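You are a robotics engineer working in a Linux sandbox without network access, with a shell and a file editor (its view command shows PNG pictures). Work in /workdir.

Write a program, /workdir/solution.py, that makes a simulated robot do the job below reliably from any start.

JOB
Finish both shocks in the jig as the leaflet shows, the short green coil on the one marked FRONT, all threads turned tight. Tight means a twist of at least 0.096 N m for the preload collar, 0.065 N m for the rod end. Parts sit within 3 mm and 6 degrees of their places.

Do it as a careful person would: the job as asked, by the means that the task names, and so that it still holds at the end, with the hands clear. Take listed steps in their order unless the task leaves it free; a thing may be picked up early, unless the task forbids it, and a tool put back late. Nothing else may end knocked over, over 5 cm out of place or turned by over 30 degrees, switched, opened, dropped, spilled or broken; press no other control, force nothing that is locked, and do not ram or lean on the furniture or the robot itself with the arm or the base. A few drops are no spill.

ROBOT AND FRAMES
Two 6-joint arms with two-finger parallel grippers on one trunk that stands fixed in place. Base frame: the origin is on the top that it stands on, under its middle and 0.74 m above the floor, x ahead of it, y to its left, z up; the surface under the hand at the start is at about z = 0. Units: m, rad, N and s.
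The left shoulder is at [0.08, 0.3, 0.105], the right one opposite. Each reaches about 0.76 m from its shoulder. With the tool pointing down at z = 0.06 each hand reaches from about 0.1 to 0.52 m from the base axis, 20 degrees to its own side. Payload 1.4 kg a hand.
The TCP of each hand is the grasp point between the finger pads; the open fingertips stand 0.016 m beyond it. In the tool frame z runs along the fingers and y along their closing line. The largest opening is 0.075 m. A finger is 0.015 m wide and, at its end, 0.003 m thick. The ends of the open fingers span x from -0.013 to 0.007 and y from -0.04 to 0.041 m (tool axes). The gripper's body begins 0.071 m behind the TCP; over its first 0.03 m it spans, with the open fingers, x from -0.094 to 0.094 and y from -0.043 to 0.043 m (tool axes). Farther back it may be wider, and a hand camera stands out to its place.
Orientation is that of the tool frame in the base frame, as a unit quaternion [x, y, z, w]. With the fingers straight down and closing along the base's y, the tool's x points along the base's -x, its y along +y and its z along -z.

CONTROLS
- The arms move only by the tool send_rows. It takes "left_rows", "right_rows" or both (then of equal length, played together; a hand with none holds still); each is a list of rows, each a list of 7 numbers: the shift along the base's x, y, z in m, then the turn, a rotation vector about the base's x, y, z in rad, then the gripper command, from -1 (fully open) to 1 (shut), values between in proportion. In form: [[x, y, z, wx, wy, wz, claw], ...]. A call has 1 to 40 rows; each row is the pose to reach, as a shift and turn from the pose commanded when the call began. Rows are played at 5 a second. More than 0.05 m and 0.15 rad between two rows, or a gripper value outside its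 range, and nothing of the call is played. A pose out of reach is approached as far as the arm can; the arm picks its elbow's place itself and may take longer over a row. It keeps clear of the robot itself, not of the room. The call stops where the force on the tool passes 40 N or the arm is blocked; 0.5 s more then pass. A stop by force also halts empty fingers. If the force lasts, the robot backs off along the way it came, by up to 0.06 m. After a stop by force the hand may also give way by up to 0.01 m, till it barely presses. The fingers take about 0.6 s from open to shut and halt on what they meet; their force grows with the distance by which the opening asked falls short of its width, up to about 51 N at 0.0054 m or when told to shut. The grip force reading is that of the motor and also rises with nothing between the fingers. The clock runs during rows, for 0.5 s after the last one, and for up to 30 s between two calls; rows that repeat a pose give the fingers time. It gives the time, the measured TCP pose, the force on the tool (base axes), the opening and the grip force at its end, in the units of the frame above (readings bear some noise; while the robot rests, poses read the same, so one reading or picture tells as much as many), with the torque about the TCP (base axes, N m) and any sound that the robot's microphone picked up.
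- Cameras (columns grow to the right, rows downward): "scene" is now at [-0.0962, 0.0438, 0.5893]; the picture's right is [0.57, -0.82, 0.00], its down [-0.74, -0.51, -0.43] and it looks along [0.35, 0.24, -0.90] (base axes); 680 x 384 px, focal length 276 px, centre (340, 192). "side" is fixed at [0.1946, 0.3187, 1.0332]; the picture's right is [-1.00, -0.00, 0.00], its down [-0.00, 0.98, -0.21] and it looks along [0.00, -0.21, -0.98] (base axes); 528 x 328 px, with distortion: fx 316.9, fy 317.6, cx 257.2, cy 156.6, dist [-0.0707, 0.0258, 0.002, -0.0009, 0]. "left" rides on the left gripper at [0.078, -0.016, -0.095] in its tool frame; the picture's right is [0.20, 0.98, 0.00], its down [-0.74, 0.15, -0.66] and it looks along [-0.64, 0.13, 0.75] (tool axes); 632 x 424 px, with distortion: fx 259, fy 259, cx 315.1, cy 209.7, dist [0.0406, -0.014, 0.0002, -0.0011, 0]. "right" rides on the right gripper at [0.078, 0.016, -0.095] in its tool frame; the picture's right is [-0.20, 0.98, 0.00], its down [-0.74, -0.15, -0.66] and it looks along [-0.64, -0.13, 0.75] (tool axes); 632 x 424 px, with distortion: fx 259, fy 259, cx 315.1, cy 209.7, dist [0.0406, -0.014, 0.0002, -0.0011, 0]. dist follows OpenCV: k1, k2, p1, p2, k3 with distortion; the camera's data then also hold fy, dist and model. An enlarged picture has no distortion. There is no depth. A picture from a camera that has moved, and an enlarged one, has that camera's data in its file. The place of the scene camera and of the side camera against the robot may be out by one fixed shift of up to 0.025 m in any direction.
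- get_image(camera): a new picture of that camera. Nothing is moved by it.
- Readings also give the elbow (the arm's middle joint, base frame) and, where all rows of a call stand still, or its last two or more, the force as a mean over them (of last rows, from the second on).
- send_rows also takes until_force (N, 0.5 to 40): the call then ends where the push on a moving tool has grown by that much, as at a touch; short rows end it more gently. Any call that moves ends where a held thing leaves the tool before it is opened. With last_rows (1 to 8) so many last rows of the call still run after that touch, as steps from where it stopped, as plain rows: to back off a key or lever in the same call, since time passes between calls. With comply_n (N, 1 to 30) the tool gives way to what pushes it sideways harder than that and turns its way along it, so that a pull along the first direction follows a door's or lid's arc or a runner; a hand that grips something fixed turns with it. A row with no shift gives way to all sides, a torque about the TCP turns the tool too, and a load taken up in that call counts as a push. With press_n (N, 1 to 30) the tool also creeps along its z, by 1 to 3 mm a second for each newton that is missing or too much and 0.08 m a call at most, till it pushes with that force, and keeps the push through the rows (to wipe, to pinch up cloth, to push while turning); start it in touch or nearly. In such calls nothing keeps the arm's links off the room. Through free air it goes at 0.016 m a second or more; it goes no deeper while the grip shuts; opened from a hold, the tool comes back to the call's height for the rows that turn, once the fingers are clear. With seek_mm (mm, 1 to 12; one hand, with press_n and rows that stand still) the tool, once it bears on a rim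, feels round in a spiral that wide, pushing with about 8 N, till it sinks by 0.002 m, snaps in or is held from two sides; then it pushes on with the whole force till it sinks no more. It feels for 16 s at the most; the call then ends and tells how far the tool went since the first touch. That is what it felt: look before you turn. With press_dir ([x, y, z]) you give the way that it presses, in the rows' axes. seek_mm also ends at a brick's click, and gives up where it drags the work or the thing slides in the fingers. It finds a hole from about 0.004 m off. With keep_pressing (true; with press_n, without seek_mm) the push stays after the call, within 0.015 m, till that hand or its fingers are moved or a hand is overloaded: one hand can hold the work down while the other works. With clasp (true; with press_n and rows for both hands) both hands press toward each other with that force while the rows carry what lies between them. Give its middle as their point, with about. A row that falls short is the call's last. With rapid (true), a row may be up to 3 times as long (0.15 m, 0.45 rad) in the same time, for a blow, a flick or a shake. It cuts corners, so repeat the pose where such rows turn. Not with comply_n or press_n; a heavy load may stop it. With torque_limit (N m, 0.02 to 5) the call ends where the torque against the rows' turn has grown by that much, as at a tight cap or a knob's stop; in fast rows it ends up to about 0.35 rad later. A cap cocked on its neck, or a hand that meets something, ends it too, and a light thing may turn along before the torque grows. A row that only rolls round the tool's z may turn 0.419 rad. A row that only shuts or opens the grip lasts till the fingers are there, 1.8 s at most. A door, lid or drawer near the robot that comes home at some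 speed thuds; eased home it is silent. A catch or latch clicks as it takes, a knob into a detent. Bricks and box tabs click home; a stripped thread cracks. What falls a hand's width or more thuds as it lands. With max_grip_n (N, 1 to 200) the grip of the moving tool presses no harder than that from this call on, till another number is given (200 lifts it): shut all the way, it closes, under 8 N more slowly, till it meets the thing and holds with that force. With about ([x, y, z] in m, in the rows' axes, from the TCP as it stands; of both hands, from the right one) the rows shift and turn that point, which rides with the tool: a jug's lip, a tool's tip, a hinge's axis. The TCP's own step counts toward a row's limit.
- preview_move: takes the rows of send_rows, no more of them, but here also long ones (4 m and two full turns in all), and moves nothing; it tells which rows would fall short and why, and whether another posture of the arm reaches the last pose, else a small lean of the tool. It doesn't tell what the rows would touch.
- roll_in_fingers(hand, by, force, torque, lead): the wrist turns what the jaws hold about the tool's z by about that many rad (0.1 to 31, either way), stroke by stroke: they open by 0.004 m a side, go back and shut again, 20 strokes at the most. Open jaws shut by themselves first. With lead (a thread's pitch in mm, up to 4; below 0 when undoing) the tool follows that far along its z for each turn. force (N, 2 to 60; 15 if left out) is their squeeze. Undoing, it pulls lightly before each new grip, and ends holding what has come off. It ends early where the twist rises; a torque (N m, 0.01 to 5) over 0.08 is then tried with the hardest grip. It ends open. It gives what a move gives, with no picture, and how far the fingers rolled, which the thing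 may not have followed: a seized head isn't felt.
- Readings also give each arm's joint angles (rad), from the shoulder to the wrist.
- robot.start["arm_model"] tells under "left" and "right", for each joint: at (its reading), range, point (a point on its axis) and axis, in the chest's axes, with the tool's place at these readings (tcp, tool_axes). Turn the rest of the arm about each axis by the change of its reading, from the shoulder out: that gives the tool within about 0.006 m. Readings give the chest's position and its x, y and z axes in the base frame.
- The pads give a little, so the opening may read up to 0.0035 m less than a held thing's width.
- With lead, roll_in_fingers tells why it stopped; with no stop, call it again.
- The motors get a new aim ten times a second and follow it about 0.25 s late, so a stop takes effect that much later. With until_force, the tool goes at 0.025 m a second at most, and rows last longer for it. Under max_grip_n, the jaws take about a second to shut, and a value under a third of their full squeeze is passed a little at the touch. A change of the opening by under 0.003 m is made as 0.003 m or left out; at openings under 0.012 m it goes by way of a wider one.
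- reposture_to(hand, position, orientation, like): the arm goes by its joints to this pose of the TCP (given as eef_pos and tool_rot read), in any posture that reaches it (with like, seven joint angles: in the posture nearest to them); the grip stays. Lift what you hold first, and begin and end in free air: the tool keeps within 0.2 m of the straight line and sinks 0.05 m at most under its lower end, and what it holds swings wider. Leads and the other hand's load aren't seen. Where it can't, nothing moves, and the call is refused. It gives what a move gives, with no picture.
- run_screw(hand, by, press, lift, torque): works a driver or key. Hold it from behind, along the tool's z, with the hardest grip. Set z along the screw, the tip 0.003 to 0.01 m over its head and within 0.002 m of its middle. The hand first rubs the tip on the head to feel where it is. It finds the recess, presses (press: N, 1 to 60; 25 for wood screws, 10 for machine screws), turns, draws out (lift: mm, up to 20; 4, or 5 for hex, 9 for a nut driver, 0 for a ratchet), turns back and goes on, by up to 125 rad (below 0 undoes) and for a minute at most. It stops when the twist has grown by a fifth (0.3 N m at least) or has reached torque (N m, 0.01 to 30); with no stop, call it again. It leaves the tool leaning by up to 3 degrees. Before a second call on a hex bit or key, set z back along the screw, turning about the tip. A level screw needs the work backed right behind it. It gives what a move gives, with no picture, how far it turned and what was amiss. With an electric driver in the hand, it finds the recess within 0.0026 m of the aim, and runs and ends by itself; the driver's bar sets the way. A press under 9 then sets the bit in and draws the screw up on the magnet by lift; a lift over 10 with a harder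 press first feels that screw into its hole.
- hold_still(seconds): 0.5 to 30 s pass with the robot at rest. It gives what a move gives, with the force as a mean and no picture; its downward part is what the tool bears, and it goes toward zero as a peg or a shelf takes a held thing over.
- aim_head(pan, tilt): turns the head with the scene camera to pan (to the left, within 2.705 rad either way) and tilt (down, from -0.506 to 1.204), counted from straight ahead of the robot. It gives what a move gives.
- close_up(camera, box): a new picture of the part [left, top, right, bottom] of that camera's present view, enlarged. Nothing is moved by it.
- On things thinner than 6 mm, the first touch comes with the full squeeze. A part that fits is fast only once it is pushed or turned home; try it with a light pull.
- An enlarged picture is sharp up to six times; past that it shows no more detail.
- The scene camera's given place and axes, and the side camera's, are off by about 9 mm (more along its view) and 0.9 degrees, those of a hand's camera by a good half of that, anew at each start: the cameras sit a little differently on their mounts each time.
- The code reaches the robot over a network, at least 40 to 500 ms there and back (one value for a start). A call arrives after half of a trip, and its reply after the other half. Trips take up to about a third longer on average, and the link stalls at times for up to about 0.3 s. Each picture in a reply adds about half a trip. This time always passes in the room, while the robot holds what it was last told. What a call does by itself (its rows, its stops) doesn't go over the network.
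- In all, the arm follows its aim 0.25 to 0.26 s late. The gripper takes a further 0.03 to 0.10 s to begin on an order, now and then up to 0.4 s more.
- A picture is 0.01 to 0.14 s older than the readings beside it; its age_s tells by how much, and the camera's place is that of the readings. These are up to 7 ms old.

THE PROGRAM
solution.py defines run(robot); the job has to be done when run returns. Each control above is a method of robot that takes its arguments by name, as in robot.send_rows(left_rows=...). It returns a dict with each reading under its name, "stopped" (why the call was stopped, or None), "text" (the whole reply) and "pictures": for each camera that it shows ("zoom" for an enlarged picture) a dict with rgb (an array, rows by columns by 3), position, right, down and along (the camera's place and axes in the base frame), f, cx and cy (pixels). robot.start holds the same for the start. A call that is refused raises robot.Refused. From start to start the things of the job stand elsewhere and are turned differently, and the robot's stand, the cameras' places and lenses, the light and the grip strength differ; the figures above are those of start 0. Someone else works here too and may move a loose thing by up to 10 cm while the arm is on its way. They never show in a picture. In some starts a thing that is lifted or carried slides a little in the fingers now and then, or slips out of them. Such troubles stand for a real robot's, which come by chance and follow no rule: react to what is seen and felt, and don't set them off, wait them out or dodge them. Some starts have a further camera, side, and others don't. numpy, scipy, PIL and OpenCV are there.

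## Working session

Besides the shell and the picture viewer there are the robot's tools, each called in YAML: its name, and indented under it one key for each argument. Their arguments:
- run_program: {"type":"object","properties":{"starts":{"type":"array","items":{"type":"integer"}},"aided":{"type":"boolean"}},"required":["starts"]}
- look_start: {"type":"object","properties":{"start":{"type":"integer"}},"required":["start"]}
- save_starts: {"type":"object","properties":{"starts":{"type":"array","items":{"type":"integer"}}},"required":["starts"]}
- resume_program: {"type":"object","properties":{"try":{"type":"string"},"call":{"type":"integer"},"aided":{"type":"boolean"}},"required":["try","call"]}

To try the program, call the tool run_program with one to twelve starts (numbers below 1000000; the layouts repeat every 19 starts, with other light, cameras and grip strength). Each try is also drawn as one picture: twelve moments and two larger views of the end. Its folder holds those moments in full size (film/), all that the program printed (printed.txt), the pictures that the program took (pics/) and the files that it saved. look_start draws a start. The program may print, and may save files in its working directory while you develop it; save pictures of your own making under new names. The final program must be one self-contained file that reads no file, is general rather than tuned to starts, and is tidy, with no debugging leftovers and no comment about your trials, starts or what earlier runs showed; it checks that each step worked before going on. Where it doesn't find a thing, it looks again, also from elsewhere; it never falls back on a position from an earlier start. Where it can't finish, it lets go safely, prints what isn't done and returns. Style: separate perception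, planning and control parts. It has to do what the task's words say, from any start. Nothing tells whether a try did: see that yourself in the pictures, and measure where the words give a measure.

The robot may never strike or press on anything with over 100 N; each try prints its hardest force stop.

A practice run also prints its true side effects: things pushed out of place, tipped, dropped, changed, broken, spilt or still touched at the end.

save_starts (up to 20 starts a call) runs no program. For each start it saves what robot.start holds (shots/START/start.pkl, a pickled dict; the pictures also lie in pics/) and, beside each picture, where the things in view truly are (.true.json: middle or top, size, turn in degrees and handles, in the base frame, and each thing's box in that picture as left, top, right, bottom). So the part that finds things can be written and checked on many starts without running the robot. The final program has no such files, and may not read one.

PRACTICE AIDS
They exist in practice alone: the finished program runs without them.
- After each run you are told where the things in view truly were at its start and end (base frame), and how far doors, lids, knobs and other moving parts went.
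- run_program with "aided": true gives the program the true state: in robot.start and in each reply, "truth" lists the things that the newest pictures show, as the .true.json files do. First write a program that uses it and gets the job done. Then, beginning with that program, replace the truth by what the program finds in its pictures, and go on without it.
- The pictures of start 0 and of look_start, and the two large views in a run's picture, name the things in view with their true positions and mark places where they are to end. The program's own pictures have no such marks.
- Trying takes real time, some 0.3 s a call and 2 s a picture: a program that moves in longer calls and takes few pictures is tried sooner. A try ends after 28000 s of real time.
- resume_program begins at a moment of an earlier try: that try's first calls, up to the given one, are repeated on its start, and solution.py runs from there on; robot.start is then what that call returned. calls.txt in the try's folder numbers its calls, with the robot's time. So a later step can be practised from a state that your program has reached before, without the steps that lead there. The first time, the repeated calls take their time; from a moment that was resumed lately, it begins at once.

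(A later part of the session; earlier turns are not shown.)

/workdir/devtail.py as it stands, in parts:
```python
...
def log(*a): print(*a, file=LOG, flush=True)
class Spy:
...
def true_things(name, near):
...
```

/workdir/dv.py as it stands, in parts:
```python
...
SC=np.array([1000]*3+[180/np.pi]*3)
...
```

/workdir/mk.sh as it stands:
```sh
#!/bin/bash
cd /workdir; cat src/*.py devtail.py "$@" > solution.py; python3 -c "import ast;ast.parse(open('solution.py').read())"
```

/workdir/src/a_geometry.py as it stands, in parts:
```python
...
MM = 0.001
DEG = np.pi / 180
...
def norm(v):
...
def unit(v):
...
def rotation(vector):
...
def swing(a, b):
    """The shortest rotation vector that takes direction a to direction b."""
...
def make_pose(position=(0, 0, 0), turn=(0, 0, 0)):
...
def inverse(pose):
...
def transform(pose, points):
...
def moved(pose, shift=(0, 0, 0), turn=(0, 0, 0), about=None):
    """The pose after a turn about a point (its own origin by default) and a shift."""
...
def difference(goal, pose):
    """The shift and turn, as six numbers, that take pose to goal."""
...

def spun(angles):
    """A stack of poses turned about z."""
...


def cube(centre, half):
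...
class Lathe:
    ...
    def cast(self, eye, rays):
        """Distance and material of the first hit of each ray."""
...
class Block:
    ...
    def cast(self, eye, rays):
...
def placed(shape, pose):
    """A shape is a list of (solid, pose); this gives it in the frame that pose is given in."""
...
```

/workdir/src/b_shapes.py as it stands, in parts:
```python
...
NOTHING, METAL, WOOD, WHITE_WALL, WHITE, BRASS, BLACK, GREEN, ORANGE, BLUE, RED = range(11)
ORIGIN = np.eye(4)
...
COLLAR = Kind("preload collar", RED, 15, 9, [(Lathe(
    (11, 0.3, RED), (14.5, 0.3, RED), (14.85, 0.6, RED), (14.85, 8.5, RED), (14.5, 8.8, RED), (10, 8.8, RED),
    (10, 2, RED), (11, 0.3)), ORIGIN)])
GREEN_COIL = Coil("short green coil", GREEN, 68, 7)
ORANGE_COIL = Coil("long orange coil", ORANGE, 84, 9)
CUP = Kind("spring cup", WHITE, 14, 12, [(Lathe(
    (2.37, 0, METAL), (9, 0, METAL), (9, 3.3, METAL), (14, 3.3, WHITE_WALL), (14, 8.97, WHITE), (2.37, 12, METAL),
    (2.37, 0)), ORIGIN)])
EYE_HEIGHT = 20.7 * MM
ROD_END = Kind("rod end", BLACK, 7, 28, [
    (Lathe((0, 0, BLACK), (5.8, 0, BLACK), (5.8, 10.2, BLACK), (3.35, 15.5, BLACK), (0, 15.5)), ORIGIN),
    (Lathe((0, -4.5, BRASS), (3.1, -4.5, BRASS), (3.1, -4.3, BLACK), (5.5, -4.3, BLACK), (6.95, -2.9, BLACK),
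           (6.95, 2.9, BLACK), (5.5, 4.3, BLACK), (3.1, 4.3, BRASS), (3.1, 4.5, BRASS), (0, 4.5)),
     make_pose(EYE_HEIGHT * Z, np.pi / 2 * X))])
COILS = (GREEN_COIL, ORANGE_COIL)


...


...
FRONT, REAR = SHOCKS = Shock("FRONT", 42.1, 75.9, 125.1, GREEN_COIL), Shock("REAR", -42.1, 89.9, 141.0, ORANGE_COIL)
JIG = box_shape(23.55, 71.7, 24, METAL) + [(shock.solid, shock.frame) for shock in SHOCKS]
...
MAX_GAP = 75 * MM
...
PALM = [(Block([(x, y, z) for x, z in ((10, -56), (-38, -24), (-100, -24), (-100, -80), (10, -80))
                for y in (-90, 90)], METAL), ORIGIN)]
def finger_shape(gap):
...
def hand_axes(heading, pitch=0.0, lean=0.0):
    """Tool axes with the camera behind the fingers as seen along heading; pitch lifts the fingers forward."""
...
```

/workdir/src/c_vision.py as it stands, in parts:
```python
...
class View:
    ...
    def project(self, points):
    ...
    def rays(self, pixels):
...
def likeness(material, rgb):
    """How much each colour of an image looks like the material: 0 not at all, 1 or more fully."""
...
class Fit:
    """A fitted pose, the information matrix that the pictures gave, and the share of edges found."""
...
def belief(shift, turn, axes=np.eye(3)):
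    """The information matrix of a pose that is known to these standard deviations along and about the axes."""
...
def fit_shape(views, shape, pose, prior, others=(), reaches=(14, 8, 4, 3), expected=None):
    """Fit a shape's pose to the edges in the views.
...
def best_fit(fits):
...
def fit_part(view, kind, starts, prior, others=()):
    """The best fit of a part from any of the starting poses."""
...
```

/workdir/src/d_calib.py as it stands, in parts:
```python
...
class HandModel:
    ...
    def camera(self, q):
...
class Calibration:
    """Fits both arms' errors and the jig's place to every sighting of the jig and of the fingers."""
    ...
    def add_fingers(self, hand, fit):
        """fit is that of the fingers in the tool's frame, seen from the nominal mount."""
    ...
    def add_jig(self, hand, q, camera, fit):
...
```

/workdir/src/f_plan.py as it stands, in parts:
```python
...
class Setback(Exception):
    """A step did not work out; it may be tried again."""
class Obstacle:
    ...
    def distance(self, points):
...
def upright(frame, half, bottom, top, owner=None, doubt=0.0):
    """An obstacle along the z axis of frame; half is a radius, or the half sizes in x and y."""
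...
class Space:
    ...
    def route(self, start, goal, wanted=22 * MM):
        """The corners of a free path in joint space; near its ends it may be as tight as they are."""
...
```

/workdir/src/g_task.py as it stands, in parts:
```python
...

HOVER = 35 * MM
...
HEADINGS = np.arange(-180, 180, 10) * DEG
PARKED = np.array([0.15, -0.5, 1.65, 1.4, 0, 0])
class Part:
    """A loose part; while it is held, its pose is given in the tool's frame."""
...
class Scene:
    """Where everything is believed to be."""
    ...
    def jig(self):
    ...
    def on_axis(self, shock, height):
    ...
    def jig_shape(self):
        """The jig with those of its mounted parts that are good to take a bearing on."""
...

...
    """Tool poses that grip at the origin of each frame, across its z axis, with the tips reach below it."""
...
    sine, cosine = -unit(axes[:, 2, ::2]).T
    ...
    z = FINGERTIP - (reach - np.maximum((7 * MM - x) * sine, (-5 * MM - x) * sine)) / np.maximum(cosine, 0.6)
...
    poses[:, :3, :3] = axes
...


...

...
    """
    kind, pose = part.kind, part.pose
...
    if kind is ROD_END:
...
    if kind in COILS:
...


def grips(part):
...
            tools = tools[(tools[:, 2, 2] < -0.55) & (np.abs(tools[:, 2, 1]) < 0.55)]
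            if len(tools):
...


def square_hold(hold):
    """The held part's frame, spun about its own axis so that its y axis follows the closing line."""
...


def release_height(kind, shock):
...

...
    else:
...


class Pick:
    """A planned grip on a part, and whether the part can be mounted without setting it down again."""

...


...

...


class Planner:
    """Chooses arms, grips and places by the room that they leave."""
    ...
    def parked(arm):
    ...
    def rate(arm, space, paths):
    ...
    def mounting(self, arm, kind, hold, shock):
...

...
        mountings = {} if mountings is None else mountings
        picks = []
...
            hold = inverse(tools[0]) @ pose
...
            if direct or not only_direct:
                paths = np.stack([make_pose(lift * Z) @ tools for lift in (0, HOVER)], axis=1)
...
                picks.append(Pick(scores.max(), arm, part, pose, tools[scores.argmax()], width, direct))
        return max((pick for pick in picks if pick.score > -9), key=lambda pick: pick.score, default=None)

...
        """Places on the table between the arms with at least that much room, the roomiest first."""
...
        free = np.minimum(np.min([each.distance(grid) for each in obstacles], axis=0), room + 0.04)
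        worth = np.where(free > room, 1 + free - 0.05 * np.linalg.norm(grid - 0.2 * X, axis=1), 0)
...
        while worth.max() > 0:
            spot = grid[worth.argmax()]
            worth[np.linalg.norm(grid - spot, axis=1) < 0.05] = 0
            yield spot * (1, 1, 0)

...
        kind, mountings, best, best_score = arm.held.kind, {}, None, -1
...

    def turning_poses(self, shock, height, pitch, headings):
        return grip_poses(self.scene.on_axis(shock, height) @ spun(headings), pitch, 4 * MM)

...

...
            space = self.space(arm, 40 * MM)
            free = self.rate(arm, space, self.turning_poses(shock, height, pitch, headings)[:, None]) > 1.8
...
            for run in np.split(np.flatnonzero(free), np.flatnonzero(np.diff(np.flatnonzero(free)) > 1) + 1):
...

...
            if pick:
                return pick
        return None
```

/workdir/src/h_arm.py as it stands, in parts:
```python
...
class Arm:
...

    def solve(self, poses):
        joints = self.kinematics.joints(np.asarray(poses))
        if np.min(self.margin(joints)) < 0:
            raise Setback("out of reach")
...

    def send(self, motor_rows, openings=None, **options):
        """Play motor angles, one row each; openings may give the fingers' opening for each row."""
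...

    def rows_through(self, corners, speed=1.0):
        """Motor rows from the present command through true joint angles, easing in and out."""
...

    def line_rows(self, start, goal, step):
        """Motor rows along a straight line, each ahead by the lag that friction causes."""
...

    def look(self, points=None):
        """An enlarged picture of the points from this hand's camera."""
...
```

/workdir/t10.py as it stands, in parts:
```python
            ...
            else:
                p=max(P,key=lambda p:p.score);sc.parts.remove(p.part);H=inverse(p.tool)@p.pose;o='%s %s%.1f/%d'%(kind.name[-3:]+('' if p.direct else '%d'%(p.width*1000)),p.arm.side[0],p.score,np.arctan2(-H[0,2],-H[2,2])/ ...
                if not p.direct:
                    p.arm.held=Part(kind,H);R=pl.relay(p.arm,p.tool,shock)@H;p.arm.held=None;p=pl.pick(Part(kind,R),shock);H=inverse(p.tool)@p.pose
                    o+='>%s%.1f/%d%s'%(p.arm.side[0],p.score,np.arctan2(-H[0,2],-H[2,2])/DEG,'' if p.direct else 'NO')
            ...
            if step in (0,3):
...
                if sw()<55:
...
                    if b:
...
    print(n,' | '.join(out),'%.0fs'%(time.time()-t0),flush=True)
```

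```bash
cd /workdir && python3 - <<'E'
s=open('src/g_task.py').read()
a=s.index("def grips(part):");b=s.index("def square_hold")
s=s[:a]+'''def grip_places(part):
    """Where the part can be gripped, as (its pose, frame, spins, pitches, width, merit); angles in degrees.

    Only a grip with the merit 0 is good enough to mount the part with.
    """
    kind, pose = part.kind, part.pose
    around, from_above = np.arange(0, 360, 10), np.arange(-30, 51, 10)
    if kind is ROD_END:
        across, flat = np.r_[-140:-45:8, 52:145:8], np.pi / 2 * X * -np.sign(pose[2, 1])
        return [(pose, make_pose(EYE_HEIGHT * Z), (-90, 90), across, 14 * MM, 0),
                (pose, make_pose(6 * MM * Z), (-115, -90, -65, 65, 90, 115), across, 13 * MM, -0.3),
                (pose, make_pose(17 * MM * Z, flat), (-115, -65, 65, 115), from_above, 22 * MM, -0.6),
                (pose, make_pose(14 * MM * Z, flat), (0, 180), from_above, 28 * MM, -0.5)]
    if kind in COILS:
        return [(end, make_pose(height * Z), around, np.arange(-90, 91, 10), 26 * MM, 0)
                for end in (pose, pose @ make_pose(kind.height * Z, np.pi * X)) if end[2, 2] > -0.7
                for height in (kind.height / 2, kind.height - 17 * MM)]
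    return [(pose, make_pose((5.5 if kind is COLLAR else 6.3) * MM * Z), around, from_above, 2 * kind.radius, 0)]


def grips(part):
    """Ways to take the part from above, as (tool poses, the part's pose, width, merit)."""
    reach = (3.2 if part.kind is ROD_END else 10 if part.kind in COILS else 4) * MM
    for pose, frame, spins, pitches, width, merit in grip_places(part):
        frames = pose @ frame @ spun(np.multiply(spins, DEG))
        for pitch in pitches:
            tools = grip_poses(frames, pitch * DEG, reach)
            tools = tools[(tools[:, 2, 2] < -0.55) & (np.abs(tools[:, 2, 1]) < 0.55)]
            if len(tools):
                yield tools, pose, width, merit


'''+s[b:]
s=s.replace("def grip_poses(frames, pitches, reach):","def grip_poses(frames, pitch, reach):").replace("axes = (frames[:, None, :3, :3] @ hand_axes(0, np.asarray(pitches))).reshape(-1, 3, 3)","axes = frames[:, :3, :3] @ hand_axes(0, pitch)").replace("poses = np.repeat(frames, len(pitches), axis=0)","poses = frames.copy()").replace("spun(headings), [pitch], 4 * MM)","spun(headings), pitch, 4 * MM)")
a=s.index("def resting_pose");b=s.index("class Pick:")
s=s[:a]+'''def resting_pose(kind, pose, share):
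    """The part, turned by a share of the way from pose to how it would rest, on the table at the origin."""
    axis = pose[:3, 2]
    if abs(axis[2]) > 0.7:
        turn = swing(axis, np.sign(axis[2]) * Z)
    elif kind is ROD_END:
        turn = swing(np.sign(pose[2, 1]) * pose[:3, 1], Z + 0.14 * unit(axis * (1, 1, 0)))
    else:
        turn = swing(axis, axis * (1, 1, 0))
    rest = make_pose(turn=rotation(share * turn) @ pose[:3, :3]) @ make_pose(-kind.height / 2 * Z)
    return moved(rest, -lowest_point(kind, rest) * Z)


'''+s[b:]
a=s.index("    def pick(self");b=s.index("    def turning_poses")
s=s[:a]+'''    def pick(self, part, shock=None, mountings=None, only_direct=False):
        """The best way to take the part, for a shock or just to move it; None if there is none."""
        mountings = {} if mountings is None else mountings
        picks = []
        for (tools, pose, width, merit), arm in itertools.product(grips(part), self.arms):
            hold = inverse(tools[0]) @ pose
            key = arm, merit, *np.round(hold[::2, 2], 2), round(hold[:3, 3] @ hold[:3, 2] / (6 * MM))
            if key not in mountings:
                mountings[key] = self.mounting(arm, part.kind, hold, shock)[0] if shock and merit == 0 else 0
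            direct = mountings[key] > 2
            if direct or not only_direct:
                paths = np.stack([make_pose(lift * Z) @ tools for lift in (0, HOVER)], axis=1)
                scores = self.rate(arm, self.space(arm, width + FINGER_ROOM, ignore=part), paths)
                awkward = np.abs(tools[:, 2, 1]) + 0.9 * (np.arcsin(tools[:, 2, 0]) + 0.25) ** 2
                scores = np.where(scores < 0, -9, scores + merit + 0.5 * direct * mountings[key] - awkward)
                picks.append(Pick(scores.max(), arm, part, pose, tools[scores.argmax()], width, direct))
        return max((pick for pick in picks if pick.score > -9), key=lambda pick: pick.score, default=None)

    def free_spots(self, room, from_jig):
        """Places on the table between the arms with at least that much room, the roomiest first."""
        grid = np.array(list(itertools.product(np.arange(0.09, 0.37, 0.015), np.arange(-0.39, 0.4, 0.015), [0.005])))
        obstacles = self.scene.obstacles() + [upright(make_pose(arm.kinematics.base), 0.11, -1, 1) for arm in self.arms]
        free = np.minimum(np.min([each.distance(grid) for each in obstacles], axis=0), room + 0.04)
        worth = np.where(free > room, 1 + free - 0.05 * np.linalg.norm(grid - 0.2 * X, axis=1), 0)
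        worth[np.linalg.norm(grid - self.scene.jig[:3, 3], axis=1) < from_jig] = 0
        while worth.max() > 0:
            spot = grid[worth.argmax()]
            worth[np.linalg.norm(grid - spot, axis=1) < 0.05] = 0
            yield spot * (1, 1, 0)

    def relay(self, arm, taken, shock):
        """Where to set down the part that was taken with this tool pose, to take it again for the shock."""
        kind, mountings, best, best_score = arm.held.kind, {}, None, -1
        space = self.space(arm, arm.gap + 12 * MM)
        for share in (1, 0.5, 0):
            resting = resting_pose(kind, taken @ arm.held.pose, share)
            standing = abs(resting[2, 2]) > 0.7
            room = max(kind.radius, 0 if standing else kind.height / 2) + 18 * MM
            for spot in itertools.islice(self.free_spots(room, 0.2 if standing and kind in COILS else 0), 12):
                tools = make_pose(spot) @ spun(HEADINGS[::2]) @ resting @ inverse(arm.held.pose)
                scores = self.rate(arm, space, np.stack([make_pose(up * Z) @ tools for up in (3 * MM, HOVER)], axis=1))
                for i in np.argsort(-scores)[:min((scores > 1.5).sum(), 1 if standing else len(tools))]:
                    pick = self.pick(Part(kind, tools[i] @ arm.held.pose), shock, mountings, only_direct=True)
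                    score = scores[i] / 3 + (pick.score if pick else 0)
                    if score > best_score:
                        best, best_score = tools[i], score
                if best_score > 5:
                    break
            if best is not None:
                return best
        raise Setback(f"no room to set the {kind.name} down")

'''+s[b:]
a=s.index("    def strokes(self")
s=s[:a]+'''    def strokes(self, kind, shock):
        """The plan with the longest strokes for screwing the part down; None if there is no room."""
        height = shock.seats[kind] + (6.5 * MM if kind is COLLAR else EYE_HEIGHT - 2 * MM)
        headings, plans = HEADINGS[::-1], []
        for arm, pitch in itertools.product(self.arms, np.multiply((-12, -10) if kind is COLLAR else (10, 20, 30), DEG)):
            space = self.space(arm, 40 * MM)
            free = self.rate(arm, space, self.turning_poses(shock, height, pitch, headings)[:, None]) > 1.8
            way_in = self.way_in(shock, height, pitch, headings)
            entry = self.rate(arm, space, way_in)
            for run in np.split(np.flatnonzero(free), np.flatnonzero(np.diff(np.flatnonzero(free)) > 1) + 1):
                if len(run) > 3 and entry[run].max() > 1:
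                    plans.append(Strokes(arm, height, pitch, headings[run[entry[run].argmax()]], headings[run]))
        return max(plans, key=lambda plan: plan.sweep, default=None)

    def blocker(self, is_possible):
        """A pick of a loose part without which is_possible() holds, or None."""
        parts = self.scene.parts
        for part in sorted(parts, key=lambda each: -each.kind.height):
            self.scene.parts = [each for each in parts if each is not part]
            helps = is_possible()
            self.scene.parts = parts
            pick = self.pick(part) if helps else None
            if pick:
                return pick
        return None
'''
s=s.replace('''class Planner:''','''class Strokes:
    """A plan for turning a part: the grip, the heading to come in by and the headings of a stroke."""

    def __init__(self, arm, height, pitch, entry, headings):
        self.arm, self.height, self.pitch, self.entry, self.headings = arm, height, pitch, entry, headings
        self.sweep = headings[0] - headings[-1]


class Planner:''').replace("HOVER = 35 * MM\n","HOVER = 35 * MM\nFINGER_ROOM = 9 * MM\n")
open('src/g_task.py','w').write(s)
s=open('src/b_shapes.py').read()
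s=s.replace('''COILS = (GREEN_COIL, ORANGE_COIL)
''','''COILS = (GREEN_COIL, ORANGE_COIL)


def lowest_point(kind, pose):
    return min(own[2, 3] + (solid.outline @ (-norm(own[:2, 2]), own[2, 2])).min()
               for solid, own in placed(kind.shape, pose))
''')
open('src/b_shapes.py','w').write(s)
s=open('t10.py').read()
s=s.replace("R=pl.relay(p.arm,resting_pose(p.part,H),shock);","R=pl.relay(p.arm,p.tool,shock)@H;")
a=s.index("                try:b=pl.strokes");b=s.index("    print(n,")
s=s[:a]+'''                sw=lambda:getattr(pl.strokes(kind,shock),'sweep',0)/DEG
                if sw()<55:
                    b=pl.blocker(lambda:sw()>55);out[-1]+='[%d %s]'%(sw(),b and b.part.kind.name[:5])
                    if b:
                        sc.parts.remove(b.part);b.arm.held=Part(b.part.kind,inverse(b.tool)@b.pose);sc.parts.append(Part(b.part.kind,pl.relay(b.arm,b.tool,FRONT)@b.arm.held.pose));b.arm.held=None
                out[-1]+='(%d)'%sw()
'''+s[b:]
s=s.replace("o='%s %s%.1f/%d'%(kind.name[-3:],p.arm.side[0],p.score,","o='%s %s%.1f/%d'%(kind.name[-3:]+('' if p.direct else '%d'%(p.width*1000)),p.arm.side[0],p.score,")
open('t10.py','w').write(s)
E
export OMP_NUM_THREADS=1; (python3 t10.py 0 1 2 3 4 5 6 7 8 > /tmp/a.txt 2>&1 & python3 t10.py 9 10 11 12 13 14 15 16 17 18 > /tmp/b.txt 2>&1; wait); cat /tmp/a.txt /tmp/b.txt | sed 's/ | /|/g'
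```

```text
0 lar l4.2/29(130)|lar l4.2/29(200)|oil l4.3/29|oil l4.3/29|cup l4.2/20|cup r4.2/29|end14 r2.0/132>r4.0/92(220)|end22 l1.2/-99>r4.0/-59(149) 12s
1 lar l4.2/29(110)|lar r3.7/20(110)|oil r4.3/29|oil r4.3/29|cup l4.2/29|cup r3.7/40|end l3.9/-67(189)|end13 l2.4/140>r3.9/-59(149) 8s
2 lar l4.2/20(119)|lar r4.0/20[30 short](220)|oil l4.1/-60|oil l4.0/29|cup l3.8/29|cup l2.3/50|end r3.9/-59(210)|end14 r2.8/116>r3.9/-67(150) 13s
3 lar l4.2/29(110)|lar r4.1/20(110)|oil l4.1/-59|oil r4.0/-59|cup l4.2/29|cup l4.1/40|end l3.7/-67(210)|end l2.9/92(150) 5s
4 lar l4.2/29(130)|lar r4.2/29(210)|oil l3.7/-59|oil l3.8/-59|cup l4.2/29|cup r4.2/29|end l3.9/-67(220)|end l1.9/84(149) 5s
5 lar r4.1/29(210)|lar l4.1/40(90)|oil r4.2/29|oil r4.3/29|cup l4.2/29|cup r3.2/9|end r3.7/92(180)|end l3.7/100(169) 4s
6 lar l4.2/29(90)|lar r4.1/40(110)|oil l4.3/29|oil r4.2/29|cup l4.2/29|cup l4.1/29|end14 l2.9/116>r3.8/92(189)|end NONE1[344. -10.   6.](149) 8s
7 lar l4.2/29(110)|lar l4.2/29(110)|oil l4.3/29|oil r4.3/29|cup l4.2/29|cup l4.0/29|end l3.6/92(189)|end14 r2.4/-84>r3.9/-59(149) 8s
8 lar r4.1/40(130)|lar r4.1/40(210)|oil l4.3/29|oil l4.3/29|cup l4.1/40|cup r3.5/40|end r3.9/92(220)|end14 r2.8/132>r3.9/91(149) 8s
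9 lar l4.2/29(80)|lar r4.2/29[0 short](119)|oil r4.3/29|oil r4.2/40|cup r4.2/29|cup r4.2/29|end22 l1.9/140>r3.8/84(160)|end13 r1.0/-116>r3.9/-67(160) 11s
10 lar l4.2/29(110)|lar r4.1/29(110)|oil l4.0/-59|oil r4.0/-59|cup l4.2/29|cup r4.2/29|end l3.9/-59(189)|end l3.6/92(149) 5s
11 lar l4.2/29(110)|lar l4.1/40(110)|oil l4.3/29|oil r4.3/29|cup l4.2/29|cup l3.8/29|end r3.7/92(189)|end14 r2.8/108>l3.8/92(149) 7s
12 lar l4.2/29(60)|lar r4.1/40(90)|oil l4.3/29|oil r4.2/29|cup r4.2/29|cup r4.2/29|end l3.9/-59(210)|end l3.2/68(150) 6s
13 lar r4.2/29(200)|lar l4.1/40(130)|oil l4.2/29|oil l3.9/80|cup l4.2/29|cup l4.1/40|end l3.7/84(180)|end14 l2.5/-99>l4.0/92(169) 8s
14 lar l4.2/20(130)|lar l3.7/29(110)|oil l4.2/20|oil l4.1/29|cup r4.1/40|cup l3.2/29|end r3.5/-52(220)|end l3.5/84(149) 5s
15 lar r4.1/40(110)|lar r3.9/29[0 None](0)|oil r2.7/-59|oil r4.2/40|cup l4.2/29|cup r3.5/29|end r3.7/-59(180)|end13 r2.0/124>l3.9/75(169) 7s
16 lar l4.2/29(110)|lar l4.1/40[0 None](0)|oil l4.3/29|oil l4.2/40|cup l4.2/29|cup r4.2/29|end14 l2.5/-107>l3.9/-67(189)|end13 l1.8/140>l3.8/92(149) 12s
17 lar l4.2/29(110)|lar r4.2/29(110)|oil r4.2/29|oil l3.7/80|cup l4.2/29|cup r3.6/9|end r3.8/92(189)|end14 l2.2/-67>r3.9/-59(149) 9s
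Traceback (most recent call last):
  File "/workdir/t10.py", line 31, in <module>
    sc.parts.remove(b.part);b.arm.held=Part(b.part.kind,inverse(b.tool)@b.pose);sc.parts.append(Part(b.part.kind,pl.relay(b.arm,b.tool,FRONT)@b.arm.held.pose));b.arm.held=None
                                                                                                                 ~~~~~~~~^^^^^^^^^^^^^^^^^^^^
  File "/workdir/src/g_task.py", line 224, in relay
    pick = self.pick(Part(kind, tools[i] @ arm.held.pose), shock, mountings, only_direct=True)
  File "/workdir/src/g_task.py", line 190, in pick
    mountings[key] = self.mounting(arm, part.kind, hold, shock)[0] if shock and merit == 0 else 0
                     ~~~~~~~~~~~~~^^^^^^^^^^^^^^^^^^^^^^^^^^^^^
  File "/workdir/src/g_task.py", line 175, in mounting
    heights = np.linspace(shock.tip + 14 * MM, release_height(kind, shock), 3)
                                               ~~~~~~~~~~~~~~^^^^^^^^^^^^^
  File "/workdir/src/g_task.py", line 109, in release_height
    return shock.tip - 75 * MM if kind is COLLAR else shock.seats[kind]
                                                      ~~~~~~~~~~~^^^^^^
KeyError: <__main__.Coil object at 0x7efc6e26e5d0>
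```

```bash
cd /workdir && python3 - <<'E'
s=open('src/h_arm.py').read()
a=s.index("    def send(self");b=s.index("    def rows_through")
s=s[:a]+'''    def send(self, motor_rows, **options):
        """Play motor angles, one row each unless a step is too long for one."""
        motor_rows = np.clip(motor_rows, self.kinematics.lower + 0.002, self.kinematics.upper - 0.002)
        poses = [self.command]
        for goal in self.kinematics.pose(motor_rows):
            poses += straight(poses[-1], goal, 0.048, 0.148)[1:]
        for first in range(1, len(poses), 40):
            batch = poses[first:first + 40]
            rows = [[*difference(pose, self.command).tolist(), float(1 - 2 * self.opening / MAX_GAP)] for pose in batch]
            reply = self.robot.send_rows(**{self.side + "_rows": rows}, **options)
            self.read(reply)
            self.command = batch[-1]
            if reply["stopped"] or "out of reach" in reply["text"]:
                short = difference(self.command, self.reading)
                self.command = self.reading
                if reply["stopped"] or norm(short[:3]) > 10 * MM or norm(short[3:]) > 0.05:
                    raise Setback(reply["stopped"] or "out of reach")

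'''+s[b:]
a=s.index("    def line_rows(self");b=s.index("    def look(self")
s=s[:a]+'''    def rows_along(self, poses):
        """Motor rows to each pose after the first, ahead by the lag that friction causes."""
        motors = np.array([self.to_motors(q) for q in self.solve(poses, slack=0.1)])
        return motors[1:] + FRICTION_LAG * np.tanh(np.diff(motors, axis=0) / 0.001)

    def follow(self, poses, **options):
        self.send(self.rows_along([self.pose, *poses]), **options)

    def line(self, *corners, step=10 * MM):
        self.follow([pose for a, b in zip((self.pose, *corners), corners) for pose in straight(a, b, step, 0.12)[1:]])

    def settle(self, goal, tolerance=0.8 * MM, tries=3):
        """Go to a pose close by, and shake the joints free of their friction until the tool is there."""
        motors = self.to_motors(self.solve(goal, slack=0.1))
        shake = motors + 2.2 * np.outer(DITHER, FRICTION_LAG * (1, 1, -1, 1, -1, 1))
        for _ in range(tries):
            self.send(np.vstack([self.rows_along(straight(self.pose, goal, 8 * MM, 0.1))[:-1], shake]))
            error = difference(self.reading, self.command)
            self.command = moved(self.command, *(0.7 * np.clip(error, -0.006, 0.006)).reshape(2, 3))
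            if norm(error[:3]) < tolerance:
                break

    def grip(self, opening, force=None):
        self.opening = opening
        self.send([self.kinematics.joints(self.command)] * 2, **({} if force is None else {"max_grip_n": force}))

'''+s[b:]
s=s.replace('''    def solve(self, poses):
        joints = self.kinematics.joints(np.asarray(poses))
        if np.min(self.margin(joints)) < 0:''','''    def solve(self, poses, slack=0.0):
        joints = self.kinematics.joints(np.asarray(poses))
        if np.min(self.margin(joints)) < -slack:''')
open('src/h_arm.py','w').write(s)
s=open('src/a_geometry.py').read()
s=s.replace('''def spun(''','''def straight(start, goal, shift, turn):
    """Poses from start to goal, in equal steps of at most that shift and turn."""
    change = difference(goal, start)
    count = 1 + int(max(norm(change[:3]) / shift, norm(change[3:]) / turn))
    return [moved(start, *(share * change).reshape(2, 3)) for share in np.linspace(0, 1, count + 1)]


def spun(''')
open('src/a_geometry.py','w').write(s)
s=open('src/g_task.py').read()
s=s.replace("if shock and merit == 0 else 0","if fit_to_mount else 0").replace("""            if key not in mountings:
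""","""            if key not in mountings:
                fit_to_mount = merit == 0 and part.kind in shock.seats
""").replace("def pick(self, part, shock=None,","def pick(self, part, shock,").replace('''"""The best way to take the part, for a shock or just to move it; None if there is none."""''','''"""The best way to take the part with the shock in mind; None if there is none."""''').replace("def blocker(self, is_possible):","def blocker(self, shock, is_possible):").replace("self.pick(part) if helps","self.pick(part, shock) if helps")
open('src/g_task.py','w').write(s)
E
sed -i 's/pl.blocker(lambda/pl.blocker(shock,lambda/' t10.py
cat > src/i_job.py <<'E'

# =============================================================================
# Control: moving about and looking
# =============================================================================


class Workplace:
    """Both arms in the scene: moves them round what is known, and keeps that up to date."""

    def __init__(self, robot):
        self.robot = robot
        self.arms = [Arm(robot, side) for side in ("left", "right")]
        self.calibration = Calibration([arm.model for arm in self.arms])
        self.scene = Scene(self.calibration)
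        self.planner = Planner(self.scene, self.arms)

    def drive(self, arm, joints):
        if np.abs(joints - arm.joints).max() > 0.03:
            space = self.planner.space(arm, max(arm.gap, arm.opening), arm.held, other_parked=False)
            arm.travel(space.route(arm.joints, joints))

    def park(self, arm):
        self.drive(arm, self.planner.parked(arm))

    def go(self, arm, pose):
        joints = arm.solve(pose)
        self.park(self.arms[1 - self.arms.index(arm)])
        self.drive(arm, joints)

    def take_bearing(self, arm):
        """Look at the jig to learn where the hand truly is."""
        jig = self.scene.jig
        view = arm.look(transform(jig, cube(0.075 * Z, np.array([0.025, 0.07, 0.075]))))
        held = placed(arm.held.kind.shape, arm.pose @ arm.held.pose) if arm.held else []
        fit = best_fit(fit_shape([view], self.scene.jig_shape(), jig, belief(3 * MM, 0.015), held, reaches)
                       for reaches in ((10, 6, 3, 3), (28, 18, 10, 6, 3, 3)))
        if fit.support > 0.4 and fit.count > 40:
            self.calibration.add_jig(arm.model, arm.motors, view.pose, fit)
        return fit

    def inspect(self, arm, kind, pose, doubt):
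        """Fit a part that should have about this pose; None if it is not there."""
        view = arm.look(cube(Part(kind, pose).centre, 0.4 * max(kind.height, 2 * kind.radius) + 12 * MM))
        fit = fit_part(view, kind, [pose], belief(doubt, (0.1, 0.1, 1) if kind in COILS else 0.1, pose[:3, :3]),
                       placed(JIG, self.scene.jig))
        return fit.pose if fit.support > 0.55 and fit.count > 30 else None

    def check_hold(self, arm):
        """See how the part sits in the fingers now; gives how far it has shifted."""
        if arm.gap < 5 * MM:
            raise Setback("the fingers are empty")
        kind, before = arm.held.kind, arm.held.pose
        pose = self.inspect(arm, kind, arm.pose @ before, 2 * MM)
        if pose is None:
            raise Setback(f"the {kind.name} can't be made out in the fingers")
        arm.held.pose = inverse(arm.pose) @ pose
        return norm(arm.held.pose[:3, 3] - before[:3, 3])


# =============================================================================
# Control: the steps of the job
# =============================================================================

GRIP_FORCES = {COLLAR: 30, GREEN_COIL: 20, ORANGE_COIL: 20, CUP: 35, ROD_END: 45}


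def follow_part(tool, before, after):
    """The tool pose that keeps its place on a part that has moved; the part's spin does not count."""
    return moved(tool, after.centre - before.centre, swing(before.pose[:3, 2], after.pose[:3, 2]), before.centre)


class Job(Workplace):
    def take(self, pick):
        """Take a loose part as planned and lift it; gives the tool pose of the grip."""
        arm, part, kind = pick.arm, pick.part, pick.part.kind
        planned, tool = Part(kind, pick.pose), pick.tool
        part.pose, arm.opening = pick.pose, pick.width + FINGER_ROOM
        self.go(arm, moved(tool, HOVER * Z))
        for lift in (HOVER, 12 * MM):
            arm.settle(moved(tool, lift * Z), 2 * MM, 2)
            seen = self.inspect(arm, kind, part.pose, 4 * MM)
            if seen is None:
                self.scene.parts.remove(part)
                raise Setback(f"the {kind.name} is not where it was")
            part.pose = seen
            tool = follow_part(pick.tool, planned, part)
        arm.settle(tool)
        arm.grip(0, GRIP_FORCES[kind])
        arm.held = Part(kind, inverse(arm.pose) @ part.pose)
        self.scene.parts.remove(part)
        arm.line(moved(tool, HOVER * Z), step=7 * MM)
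        self.check_hold(arm)
        return tool

    def set_down(self, arm, tool):
        """Put the held part on the table with about this tool pose."""
        kind = arm.held.kind
        self.go(arm, moved(tool, HOVER * Z))
        self.check_hold(arm)
        tool = moved(tool, (1 * MM - lowest_point(kind, tool @ arm.held.pose)) * Z)
        arm.settle(moved(tool, 6 * MM * Z), 2 * MM, 2)
        arm.line(tool, step=3 * MM)
        self.scene.parts.append(Part(kind, arm.pose @ arm.held.pose))
        arm.held = None
        arm.grip(arm.gap + 12 * MM)
        arm.line(moved(tool, HOVER * Z))

    def mount(self, arm, shock):
        """Thread the held part onto the shock and let go of it there."""
        kind = arm.held.kind
        score, heading = self.planner.mounting(arm, kind, arm.held.pose, shock)
        if score < 0:
            raise Setback(f"the {kind.name} can't be mounted as it is held")

        def tool(height, aside=(0, 0)):
            return moved(self.scene.on_axis(shock, height), (*aside, 0), heading * Z) @ inverse(square_hold(arm.held.pose))

        def level():
            return (arm.pose @ arm.held.pose)[2, 3]

        def wriggle(top, bottom, radius, rows=12):
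            radii = radius * np.minimum(np.linspace(0.3, 1.3, rows), np.linspace(4, 0, rows)).clip(0, 1)
            arm.follow([tool(height, size * np.array([np.cos(1.2 * i), np.sin(1.2 * i)]))
                        for i, (height, size) in enumerate(zip(np.linspace(top, bottom, rows), radii))])

        mouth = shock.tip if kind in (CUP, ROD_END) else shock.body_top + 2 * MM
        release = release_height(kind, shock)
        self.go(arm, tool(shock.tip + 14 * MM))
        self.take_bearing(arm)
        self.check_hold(arm)
        arm.line(tool(shock.tip + 10 * MM))
        for ahead in np.array([0, 0, 1.3, -1.3, 2.6, -2.6]) * MM:
            aside = ahead * np.array([np.cos(heading), np.sin(heading)])
            arm.settle(tool(mouth + 5 * MM), 2 * MM, 2)
            self.take_bearing(arm)
            self.check_hold(arm)
            arm.settle(tool(mouth + 4 * MM, aside))
            arm.line(tool(mouth - 4.5 * MM, aside), step=2 * MM)
            for radius in (1 * MM, 2.2 * MM):
                if level() > mouth - 3 * MM:
                    wriggle(mouth - 4 * MM, mouth - 6 * MM, radius, 18)
            if level() < mouth - 2.5 * MM:
                break
            arm.line(tool(mouth + 5 * MM), step=3 * MM)
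        else:
            raise Setback(f"the {kind.name} does not go on")
        wriggle(level(), release, 0.7 * MM)
        arm.held = None
        arm.grip(arm.gap + 12 * MM)
        self.scene.mounted[shock].append(kind)
        arm.line(moved(arm.pose, (shock.tip + 14 * MM - release) * Z))

    def tighten(self, kind, shock, plan):
        """Screw the part down stroke by stroke until it takes more than the twist that is asked."""
        arm, planner = plan.arm, self.planner

        def poses(first, last):
            headings = np.linspace(first, last, 2 + int(abs(last - first) / 0.135))
            return planner.turning_poses(shock, plan.height, plan.pitch, headings)

        def way_in():
            return planner.way_in(shock, plan.height, plan.pitch, [plan.entry])[0]

        first, last = plan.headings[[0, -1]]
        arm.opening = opening = 2 * kind.radius + 10 * MM
        self.go(arm, way_in()[0])
        self.take_bearing(arm)
        arm.settle(way_in()[0], 2 * MM, 2)
        arm.line(*way_in()[1:])
        arm.follow(poses(plan.entry, first))
        tight = False
        for stroke in range(int(14 * np.pi / plan.sweep) + 1):
            if stroke % 5 == 0:
                self.take_bearing(arm)
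                arm.settle(poses(first, last)[0], 1.2 * MM, 2)
            arm.grip(0, 30)
            try:
                arm.follow(poses(first, last)[1:])
                tight, at = arm.moment[2] > 0.2, last
            except Setback:
                at = min(plan.headings, key=lambda heading: norm(difference(poses(heading, heading)[0], arm.pose)[3:]))
            arm.grip(opening)
            arm.follow(poses(at, plan.entry if tight else first))
            if tight:
                break
        else:
            arm.follow(poses(first, plan.entry))
        arm.line(*way_in()[::-1])
        if not tight:
            raise Setback(f"the {kind.name} does not come tight")

    def fit(self, kind, shock):
        """Bring a part of this kind onto the shock, by way of the table where the first grip won't do."""
        while kind not in self.scene.mounted[shock]:
            picks = [self.planner.pick(part, shock) for part in self.scene.parts if part.kind is kind]
            pick = max(filter(None, picks), key=lambda each: each.score)
            taken = self.take(pick)
            if pick.direct:
                self.mount(pick.arm, shock)
            else:
                self.set_down(pick.arm, self.planner.relay(pick.arm, taken, shock))
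E
cat > xjob.py <<'E'
def fmt(x):
    if isinstance(x, np.ndarray) and x.shape == (4, 4): return '<%s z%s>' % ((x[:3, 3] * 1000).round(1), x[:3, 2].round(3))
    if isinstance(x, Fit): return 'Fit(%.2f,%d,%s)' % (x.support, x.count, fmt(x.pose))
    if isinstance(x, Pick): H = inverse(x.tool) @ x.pose; return 'Pick(%s %s %.2f th%d w%d %s)' % (x.arm.side, fmt(x.part), x.score, np.arctan2(-H[0, 2], -H[2, 2]) / DEG, x.width * 1000, x.direct)
    if isinstance(x, Part): return x.kind.name + fmt(x.pose)
    if isinstance(x, Strokes): return 'Strokes(%s p%d %s)' % (x.arm.side, x.pitch / DEG, x.headings[[0, -1]] / DEG)
    if isinstance(x, float): return '%.4f' % x
    if isinstance(x, (list, tuple)): return '[' + ', '.join(map(fmt, x[:9])) + ']'
    return getattr(x, 'name', getattr(x, 'side', str(x)[:40]))
DEPTH = [0]
def traced(owner, name, before=False, args=True, after=None):
    f = getattr(owner, name) if owner else globals()[name]
    def g(*a, **k):
        A = ' '.join(map(fmt, a[1:])) if args else ''
        if before: log(' ' * DEPTH[0] + '%d > %s %s' % (Spy.n, name, A), 't=%.0f' % (Spy.last or {}).get('time_s', 0))
        DEPTH[0] += 1
        try: r = f(*a, **k)
        except Setback as e: log(' ' * DEPTH[0] + '%d SETBACK in %s: %s' % (Spy.n, name, e)); raise
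        finally: DEPTH[0] -= 1
        if not before: log(' ' * DEPTH[0] + '%d %s %s -> %s' % (Spy.n, name, A, after(*a) if after else fmt(r)))
        return r
    if owner: setattr(owner, name, g)
    else: globals()[name] = g
def armstate(a, *_): return 'lag %s j%s F%s M%s gap %.1f' % ((difference(a.reading, a.command)[:3] * 1000).round(1), ((a.kinematics.joints(a.command) - a.motors) * 1000).round().astype(int), a.force.round(1), a.moment, a.gap * 1000) + (' part ' + fmt(a.pose @ a.held.pose) if a.held else '')
for n in ('take', 'set_down', 'mount', 'tighten'): traced(Job, n, True)
traced(Workplace, 'take_bearing'); traced(None, 'fit_part', args=False)
traced(Workplace, 'check_hold', after=lambda s, a: fmt(a.held) + str(true_things(a.held.kind.name, a.pose[:3, 3]) or '')[:40])
traced(Arm, 'follow', args=False, after=armstate); traced(Arm, 'settle', args=False, after=lambda a, g, *_: str((difference(a.pose, g) * SC).round(1)))
def save(job, name): log('SAVE', name, Spy.n); pickle.dump((job, Spy.n), open(name + '.pkl', 'wb'))
def restore(robot, path):
    s, Spy.n = pickle.load(open('/workdir/runs/' + path + '.pkl', 'rb')); s.robot = robot
    for a in s.arms: a.robot = a.camera.robot = robot
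    return s
def aided_survey(s):
    T = s.robot.start['truth']; J0 = true_jig(T); cal = s.calibration; fill_scene(s.scene, T); s.scene.furniture.append(upright(J0, (0.02, 0.06), 0, 0.14))
    for a in s.arms: s.park(a)
    for a in s.arms:
        sg = 1 if a.side == 'left' else -1; V = []
        az = np.arctan2(*(J0[:3, 3] - a.kinematics.base)[1::-1])
        for k, (hd, pitch, back, z, gap) in enumerate(((az, 0.6, 0.05, 0.21, 75), (az + sg * 0.9, 0.35, 0.05, 0.18, 45), (az, 0.5, 0.12, 0.15, 60))):
            for ex in np.arange(0, 0.8, 0.05):
                P = make_pose(J0[:3, 3] + (-back * np.cos(hd), -back * np.sin(hd), z), rotation(ex * np.array([np.sin(az), -np.cos(az), 0])) @ hand_axes(hd, pitch))
                if a.margin(a.kinematics.joints(P)) > 0.08: break
            a.opening = gap * MM; s.go(a, P); v = a.look(transform(a.pose, [(x, y, z) for x, z in ((7, 25), (0, -35)) for y in (-50, 50)] * np.array(MM)))
            v.pose = a.model.nominal_mount; v.hidden = PALM; v.gap = a.gap; V.append(v)
            cal.add_fingers(a.model, fit_shape(V, lambda v: finger_shape(v.gap), ORIGIN, belief(0.005, 0.007), reaches=(40, 25, 12, 6, 3, 3)))
            J = J0 if cal.jig is None else cal.jig
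            v = a.look(transform(J, cube(0.08 * Z, np.array([0.05, 0.1, 0.09]))))
            ys, xs = np.mgrid[0:v.size[1]:4, 0:v.size[0]:4]; m = cast(placed(JIG, J), v.eye, v.rays(np.c_[xs.ravel(), ys.ravel()]))[1].reshape(xs.shape); sc = 0
            for k, w in ((BLUE, 3), (BRASS, 1)):
                t = (m == k).astype('f'); t -= cv2.GaussianBlur(t, (0, 0), 5)
                sc = sc + w * cv2.matchTemplate(np.pad(likeness(k, v.rgb[::4, ::4]).astype('f'), 30), t, cv2.TM_CCORR)
            c = J[:3, 3] + 0.05 * Z; P = moved(J, turn=swing(c - v.eye, v.rays(v.project(c) + (np.array(cv2.minMaxLoc(sc)[3]) - 30) * 4)), about=v.eye)
            f = fit_shape([v], JIG, P, belief(0.02, 0.1), reaches=(25, 20, 14, 8, 4, 3, 3)); log('cal', fmt(f))
            if f.support > 0.6: cal.add_jig(a.model, a.motors, v.pose, f); fill_scene(s.scene, T)
        a.opening = MAX_GAP
E
cat > x7.py <<'E'
def run(robot):
    robot = Spy(robot); s = Job(robot); aided_survey(s); save(s, 'cal')
    for step in range(4):
        for shock in SHOCKS:
            kind = list(shock.seats)[step]; s.fit(kind, shock); save(s, 'fit%d%s' % (step, shock.name))
            if step == 0: s.tighten(kind, shock, s.planner.strokes(kind, shock)); save(s, 'tight%d%s' % (step, shock.name))
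E
./mk.sh xtruth.py xjob.py x7.py
```

```text
(no output)
```

run_program:
  starts: [10,5,11]
  aided: true

```text
start 10: the program crashed; ended at 490 s after 222 calls; force stops 0; side effects: none; picture: runs/017_start10/film.png
truly, at the start (base frame, m): short green coil middle [0.26, -0.109, 0.02], turned -157.0 degrees; spring cup middle [0.383, -0.257, 0.006], turned -136.0 degrees; long orange coil middle [0.401, 0.13, 0.013], turned -26.0 degrees; spring cup middle [0.409, 0.076, 0.006], turned -170.0 degrees; preload collar middle [0.141, -0.068, 0.005], turned 158.0 degrees; rod end middle [0.393, -0.121, 0.006], turned 168.0 degrees; preload collar middle [0.257, 0.036, 0.005], turned 130.0 degrees; rod end middle [0.46, 0.288, 0.006], turned 169.0 degrees; stripped gear middle [0.309, -0.335, 0.02], turned -90.0 degrees; gear board middle [0.265, -0.335, 0.011], turned -90.0 degrees; peg board middle [0.285, 0.188, 0.01], turned -90.0 degrees; peg board middle [0.285, -0.168, 0.01], turned -90.0 degrees; new gear middle [0.221, -0.335, 0.02], turned -90.0 degrees; mug middle [0.57, 0.4, 0.048], turned 130.0 degrees; leaflet middle [0.529, -0.5, 0.133], turned -90.0 degrees; leaflet middle [0.55, 0.029, 0.133], turned -85.0 degrees
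truly, at the end (base frame, m): short green coil middle [0.26, -0.109, 0.02], turned -157.0 degrees; spring cup middle [0.383, -0.257, 0.006], turned -136.0 degrees; long orange coil middle [0.401, 0.13, 0.013], turned -26.0 degrees; spring cup middle [0.409, 0.076, 0.006], turned -170.0 degrees; preload collar middle [0.305, 0.052, 0.037], turned -130.0 degrees; rod end middle [0.393, -0.121, 0.006], turned 168.0 degrees; preload collar middle [0.305, -0.032, 0.037], turned 150.0 degrees; rod end middle [0.46, 0.288, 0.006], turned 169.0 degrees; peg board middle [0.285, -0.168, 0.01], turned -90.0 degrees; stripped gear middle [0.309, -0.335, 0.02], turned -90.0 degrees; new gear middle [0.221, -0.335, 0.02], turned -90.0 degrees; gear board middle [0.265, -0.335, 0.011], turned -90.0 degrees; peg board middle [0.285, 0.188, 0.01], turned -90.0 degrees; leaflet middle [0.55, 0.029, 0.133], turned -85.0 degrees; leaflet middle [0.529, -0.5, 0.133], turned -90.0 degrees; scrap tray middle [0.332, -0.67, 0.012], turned -90.0 degrees
Traceback (most recent call last):
  File "solution.py", line 1576, in run
    kind = list(shock.seats)[step]; s.fit(kind, shock); save(s, 'fit%d%s' % (step, shock.name))
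                                    ~~~~~^^^^^^^^^^^^^
  File "solution.py", line 1456, in fit
    taken = self.take(pick)
  File "solution.py", line 1532, in g
    try: r = f(*a, **k)
             ~^^^^^^^^^
  File "solution.py", line 1343, in take
    raise Setback(f"the {kind.name} is not where it was")
<run_path>.Setback: the short green coil is not where it was

start 5: the program crashed; ended at 641 s after 243 calls; force stops 0; side effects: sj spring rear is still touched; picture: runs/017_start5/film.png
truly, at the start (base frame, m): short green coil middle [0.301, -0.211, 0.042], turned -78.0 degrees; spring cup middle [0.148, -0.252, 0.006], turned 17.0 degrees; long orange coil middle [0.21, 0.186, 0.042], turned -85.0 degrees; spring cup middle [0.115, -0.109, 0.006], turned -169.0 degrees; preload collar middle [0.302, -0.352, 0.005], turned -33.0 degrees; rod end middle [0.353, -0.345, 0.006], turned 163.0 degrees; preload collar middle [0.262, -0.063, 0.005], turned 70.0 degrees; rod end middle [0.196, -0.046, 0.006], turned -13.0 degrees; peg board middle [0.273, -0.256, 0.01], turned -96.0 degrees; stripped gear middle [0.309, -0.435, 0.02], turned -90.0 degrees; mug middle [0.57, 0.3, 0.048], turned 130.0 degrees; leaflet middle [0.514, -0.112, 0.133], turned -80.0 degrees; gear board middle [0.265, -0.435, 0.011], turned -90.0 degrees; new gear middle [0.221, -0.435, 0.02], turned -90.0 degrees; peg board middle [0.285, 0.088, 0.01], turned -90.0 degrees; leaflet middle [0.529, -0.6, 0.133], turned -90.0 degrees
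truly, at the end (base frame, m): short green coil middle [0.305, -0.048, 0.075], turned -139.0 degrees; spring cup middle [0.148, -0.252, 0.006], turned 17.0 degrees; long orange coil middle [0.195, 0.199, 0.043], turned -91.0 degrees; spring cup middle [0.115, -0.109, 0.006], turned -169.0 degrees; preload collar middle [0.305, -0.132, 0.037], turned -82.0 degrees; rod end middle [0.353, -0.345, 0.006], turned 163.0 degrees; preload collar middle [0.305, -0.048, 0.037], turned 64.0 degrees; rod end middle [0.196, -0.046, 0.006], turned -13.0 degrees; peg board middle [0.285, 0.088, 0.01], turned -90.0 degrees; mug middle [0.57, 0.3, 0.048], turned 130.0 degrees; leaflet middle [0.514, -0.112, 0.133], turned -80.0 degrees
Traceback (most recent call last):
  File "solution.py", line 1576, in run
    kind = list(shock.seats)[step]; s.fit(kind, shock); save(s, 'fit%d%s' % (step, shock.name))
                                    ~~~~~^^^^^^^^^^^^^
  File "solution.py", line 1456, in fit
    taken = self.take(pick)
  File "solution.py", line 1532, in g
    try: r = f(*a, **k)
             ~^^^^^^^^^
  File "solution.py", line 1346, in take
    arm.settle(tool)
    ~~~~~~~~~~^^^^^^
  File "solution.py", line 1532, in g
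    try: r = f(*a, **k)
             ~^^^^^^^^^
  File "solution.py", line 1235, in settle
    motors = self.to_motors(self.solve(goal, slack=0.1))
                            ~~~~~~~~~~^^^^^^^^^^^^^^^^^
  File "solution.py", line 1183, in solve
    raise Setback("out of reach")
<run_path>.Setback: out of reach

start 11: the program crashed; ended at 276 s after 121 calls; force stops 0; side effects: none; picture: runs/017_start11/film.png
truly, at the start (base frame, m): short green coil middle [0.323, -0.141, 0.042], turned -90.0 degrees; spring cup middle [0.388, -0.05, 0.006], turned -89.0 degrees; long orange coil middle [0.241, 0.114, 0.05], turned -50.0 degrees; spring cup middle [0.213, 0.343, 0.006], turned -76.0 degrees; preload collar middle [0.1, -0.14, 0.005], turned 41.0 degrees; rod end middle [0.183, -0.039, 0.006], turned 83.0 degrees; preload collar middle [0.393, 0.11, 0.005], turned -67.0 degrees; rod end middle [0.169, -0.138, 0.006], turned 50.0 degrees; stripped gear middle [0.309, -0.335, 0.02], turned -90.0 degrees; gear board middle [0.265, -0.335, 0.011], turned -90.0 degrees; peg board middle [0.285, -0.168, 0.01], turned -90.0 degrees; new gear middle [0.221, -0.335, 0.02], turned -90.0 degrees; mug middle [0.57, 0.4, 0.048], turned 130.0 degrees; leaflet middle [0.529, -0.5, 0.133], turned -90.0 degrees; leaflet middle [0.546, 0.081, 0.133], turned -94.0 degrees; peg board middle [0.208, 0.073, 0.01], turned -106.0 degrees
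truly, at the end (base frame, m): short green coil middle [0.323, -0.141, 0.042], turned -90.0 degrees; spring cup middle [0.388, -0.05, 0.006], turned -89.0 degrees; long orange coil middle [0.241, 0.114, 0.05], turned -50.0 degrees; spring cup middle [0.213, 0.343, 0.006], turned -76.0 degrees; preload collar middle [0.1, -0.14, 0.005], turned 41.0 degrees; rod end middle [0.183, -0.039, 0.006], turned 83.0 degrees; preload collar middle [0.305, 0.052, 0.037], turned -71.0 degrees; rod end middle [0.169, -0.138, 0.006], turned 50.0 degrees; peg board middle [0.285, -0.168, 0.01], turned -90.0 degrees; stripped gear middle [0.309, -0.335, 0.02], turned -90.0 degrees; new gear middle [0.221, -0.335, 0.02], turned -90.0 degrees; gear board middle [0.265, -0.335, 0.011], turned -90.0 degrees; peg board middle [0.208, 0.073, 0.01], turned -106.0 degrees; leaflet middle [0.529, -0.5, 0.133], turned -90.0 degrees; scrap tray middle [0.332, -0.67, 0.012], turned -90.0 degrees; clutch board middle [0.205, -0.705, 0.011], turned -90.0 degrees
Traceback (most recent call last):
  File "solution.py", line 1576, in run
    kind = list(shock.seats)[step]; s.fit(kind, shock); save(s, 'fit%d%s' % (step, shock.name))
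                                    ~~~~~^^^^^^^^^^^^^
  File "solution.py", line 1456, in fit
    taken = self.take(pick)
  File "solution.py", line 1532, in g
    try: r = f(*a, **k)
             ~^^^^^^^^^
  File "solution.py", line 1343, in take
    raise Setback(f"the {kind.name} is not where it was")
<run_path>.Setback: the preload collar is not where it was
```

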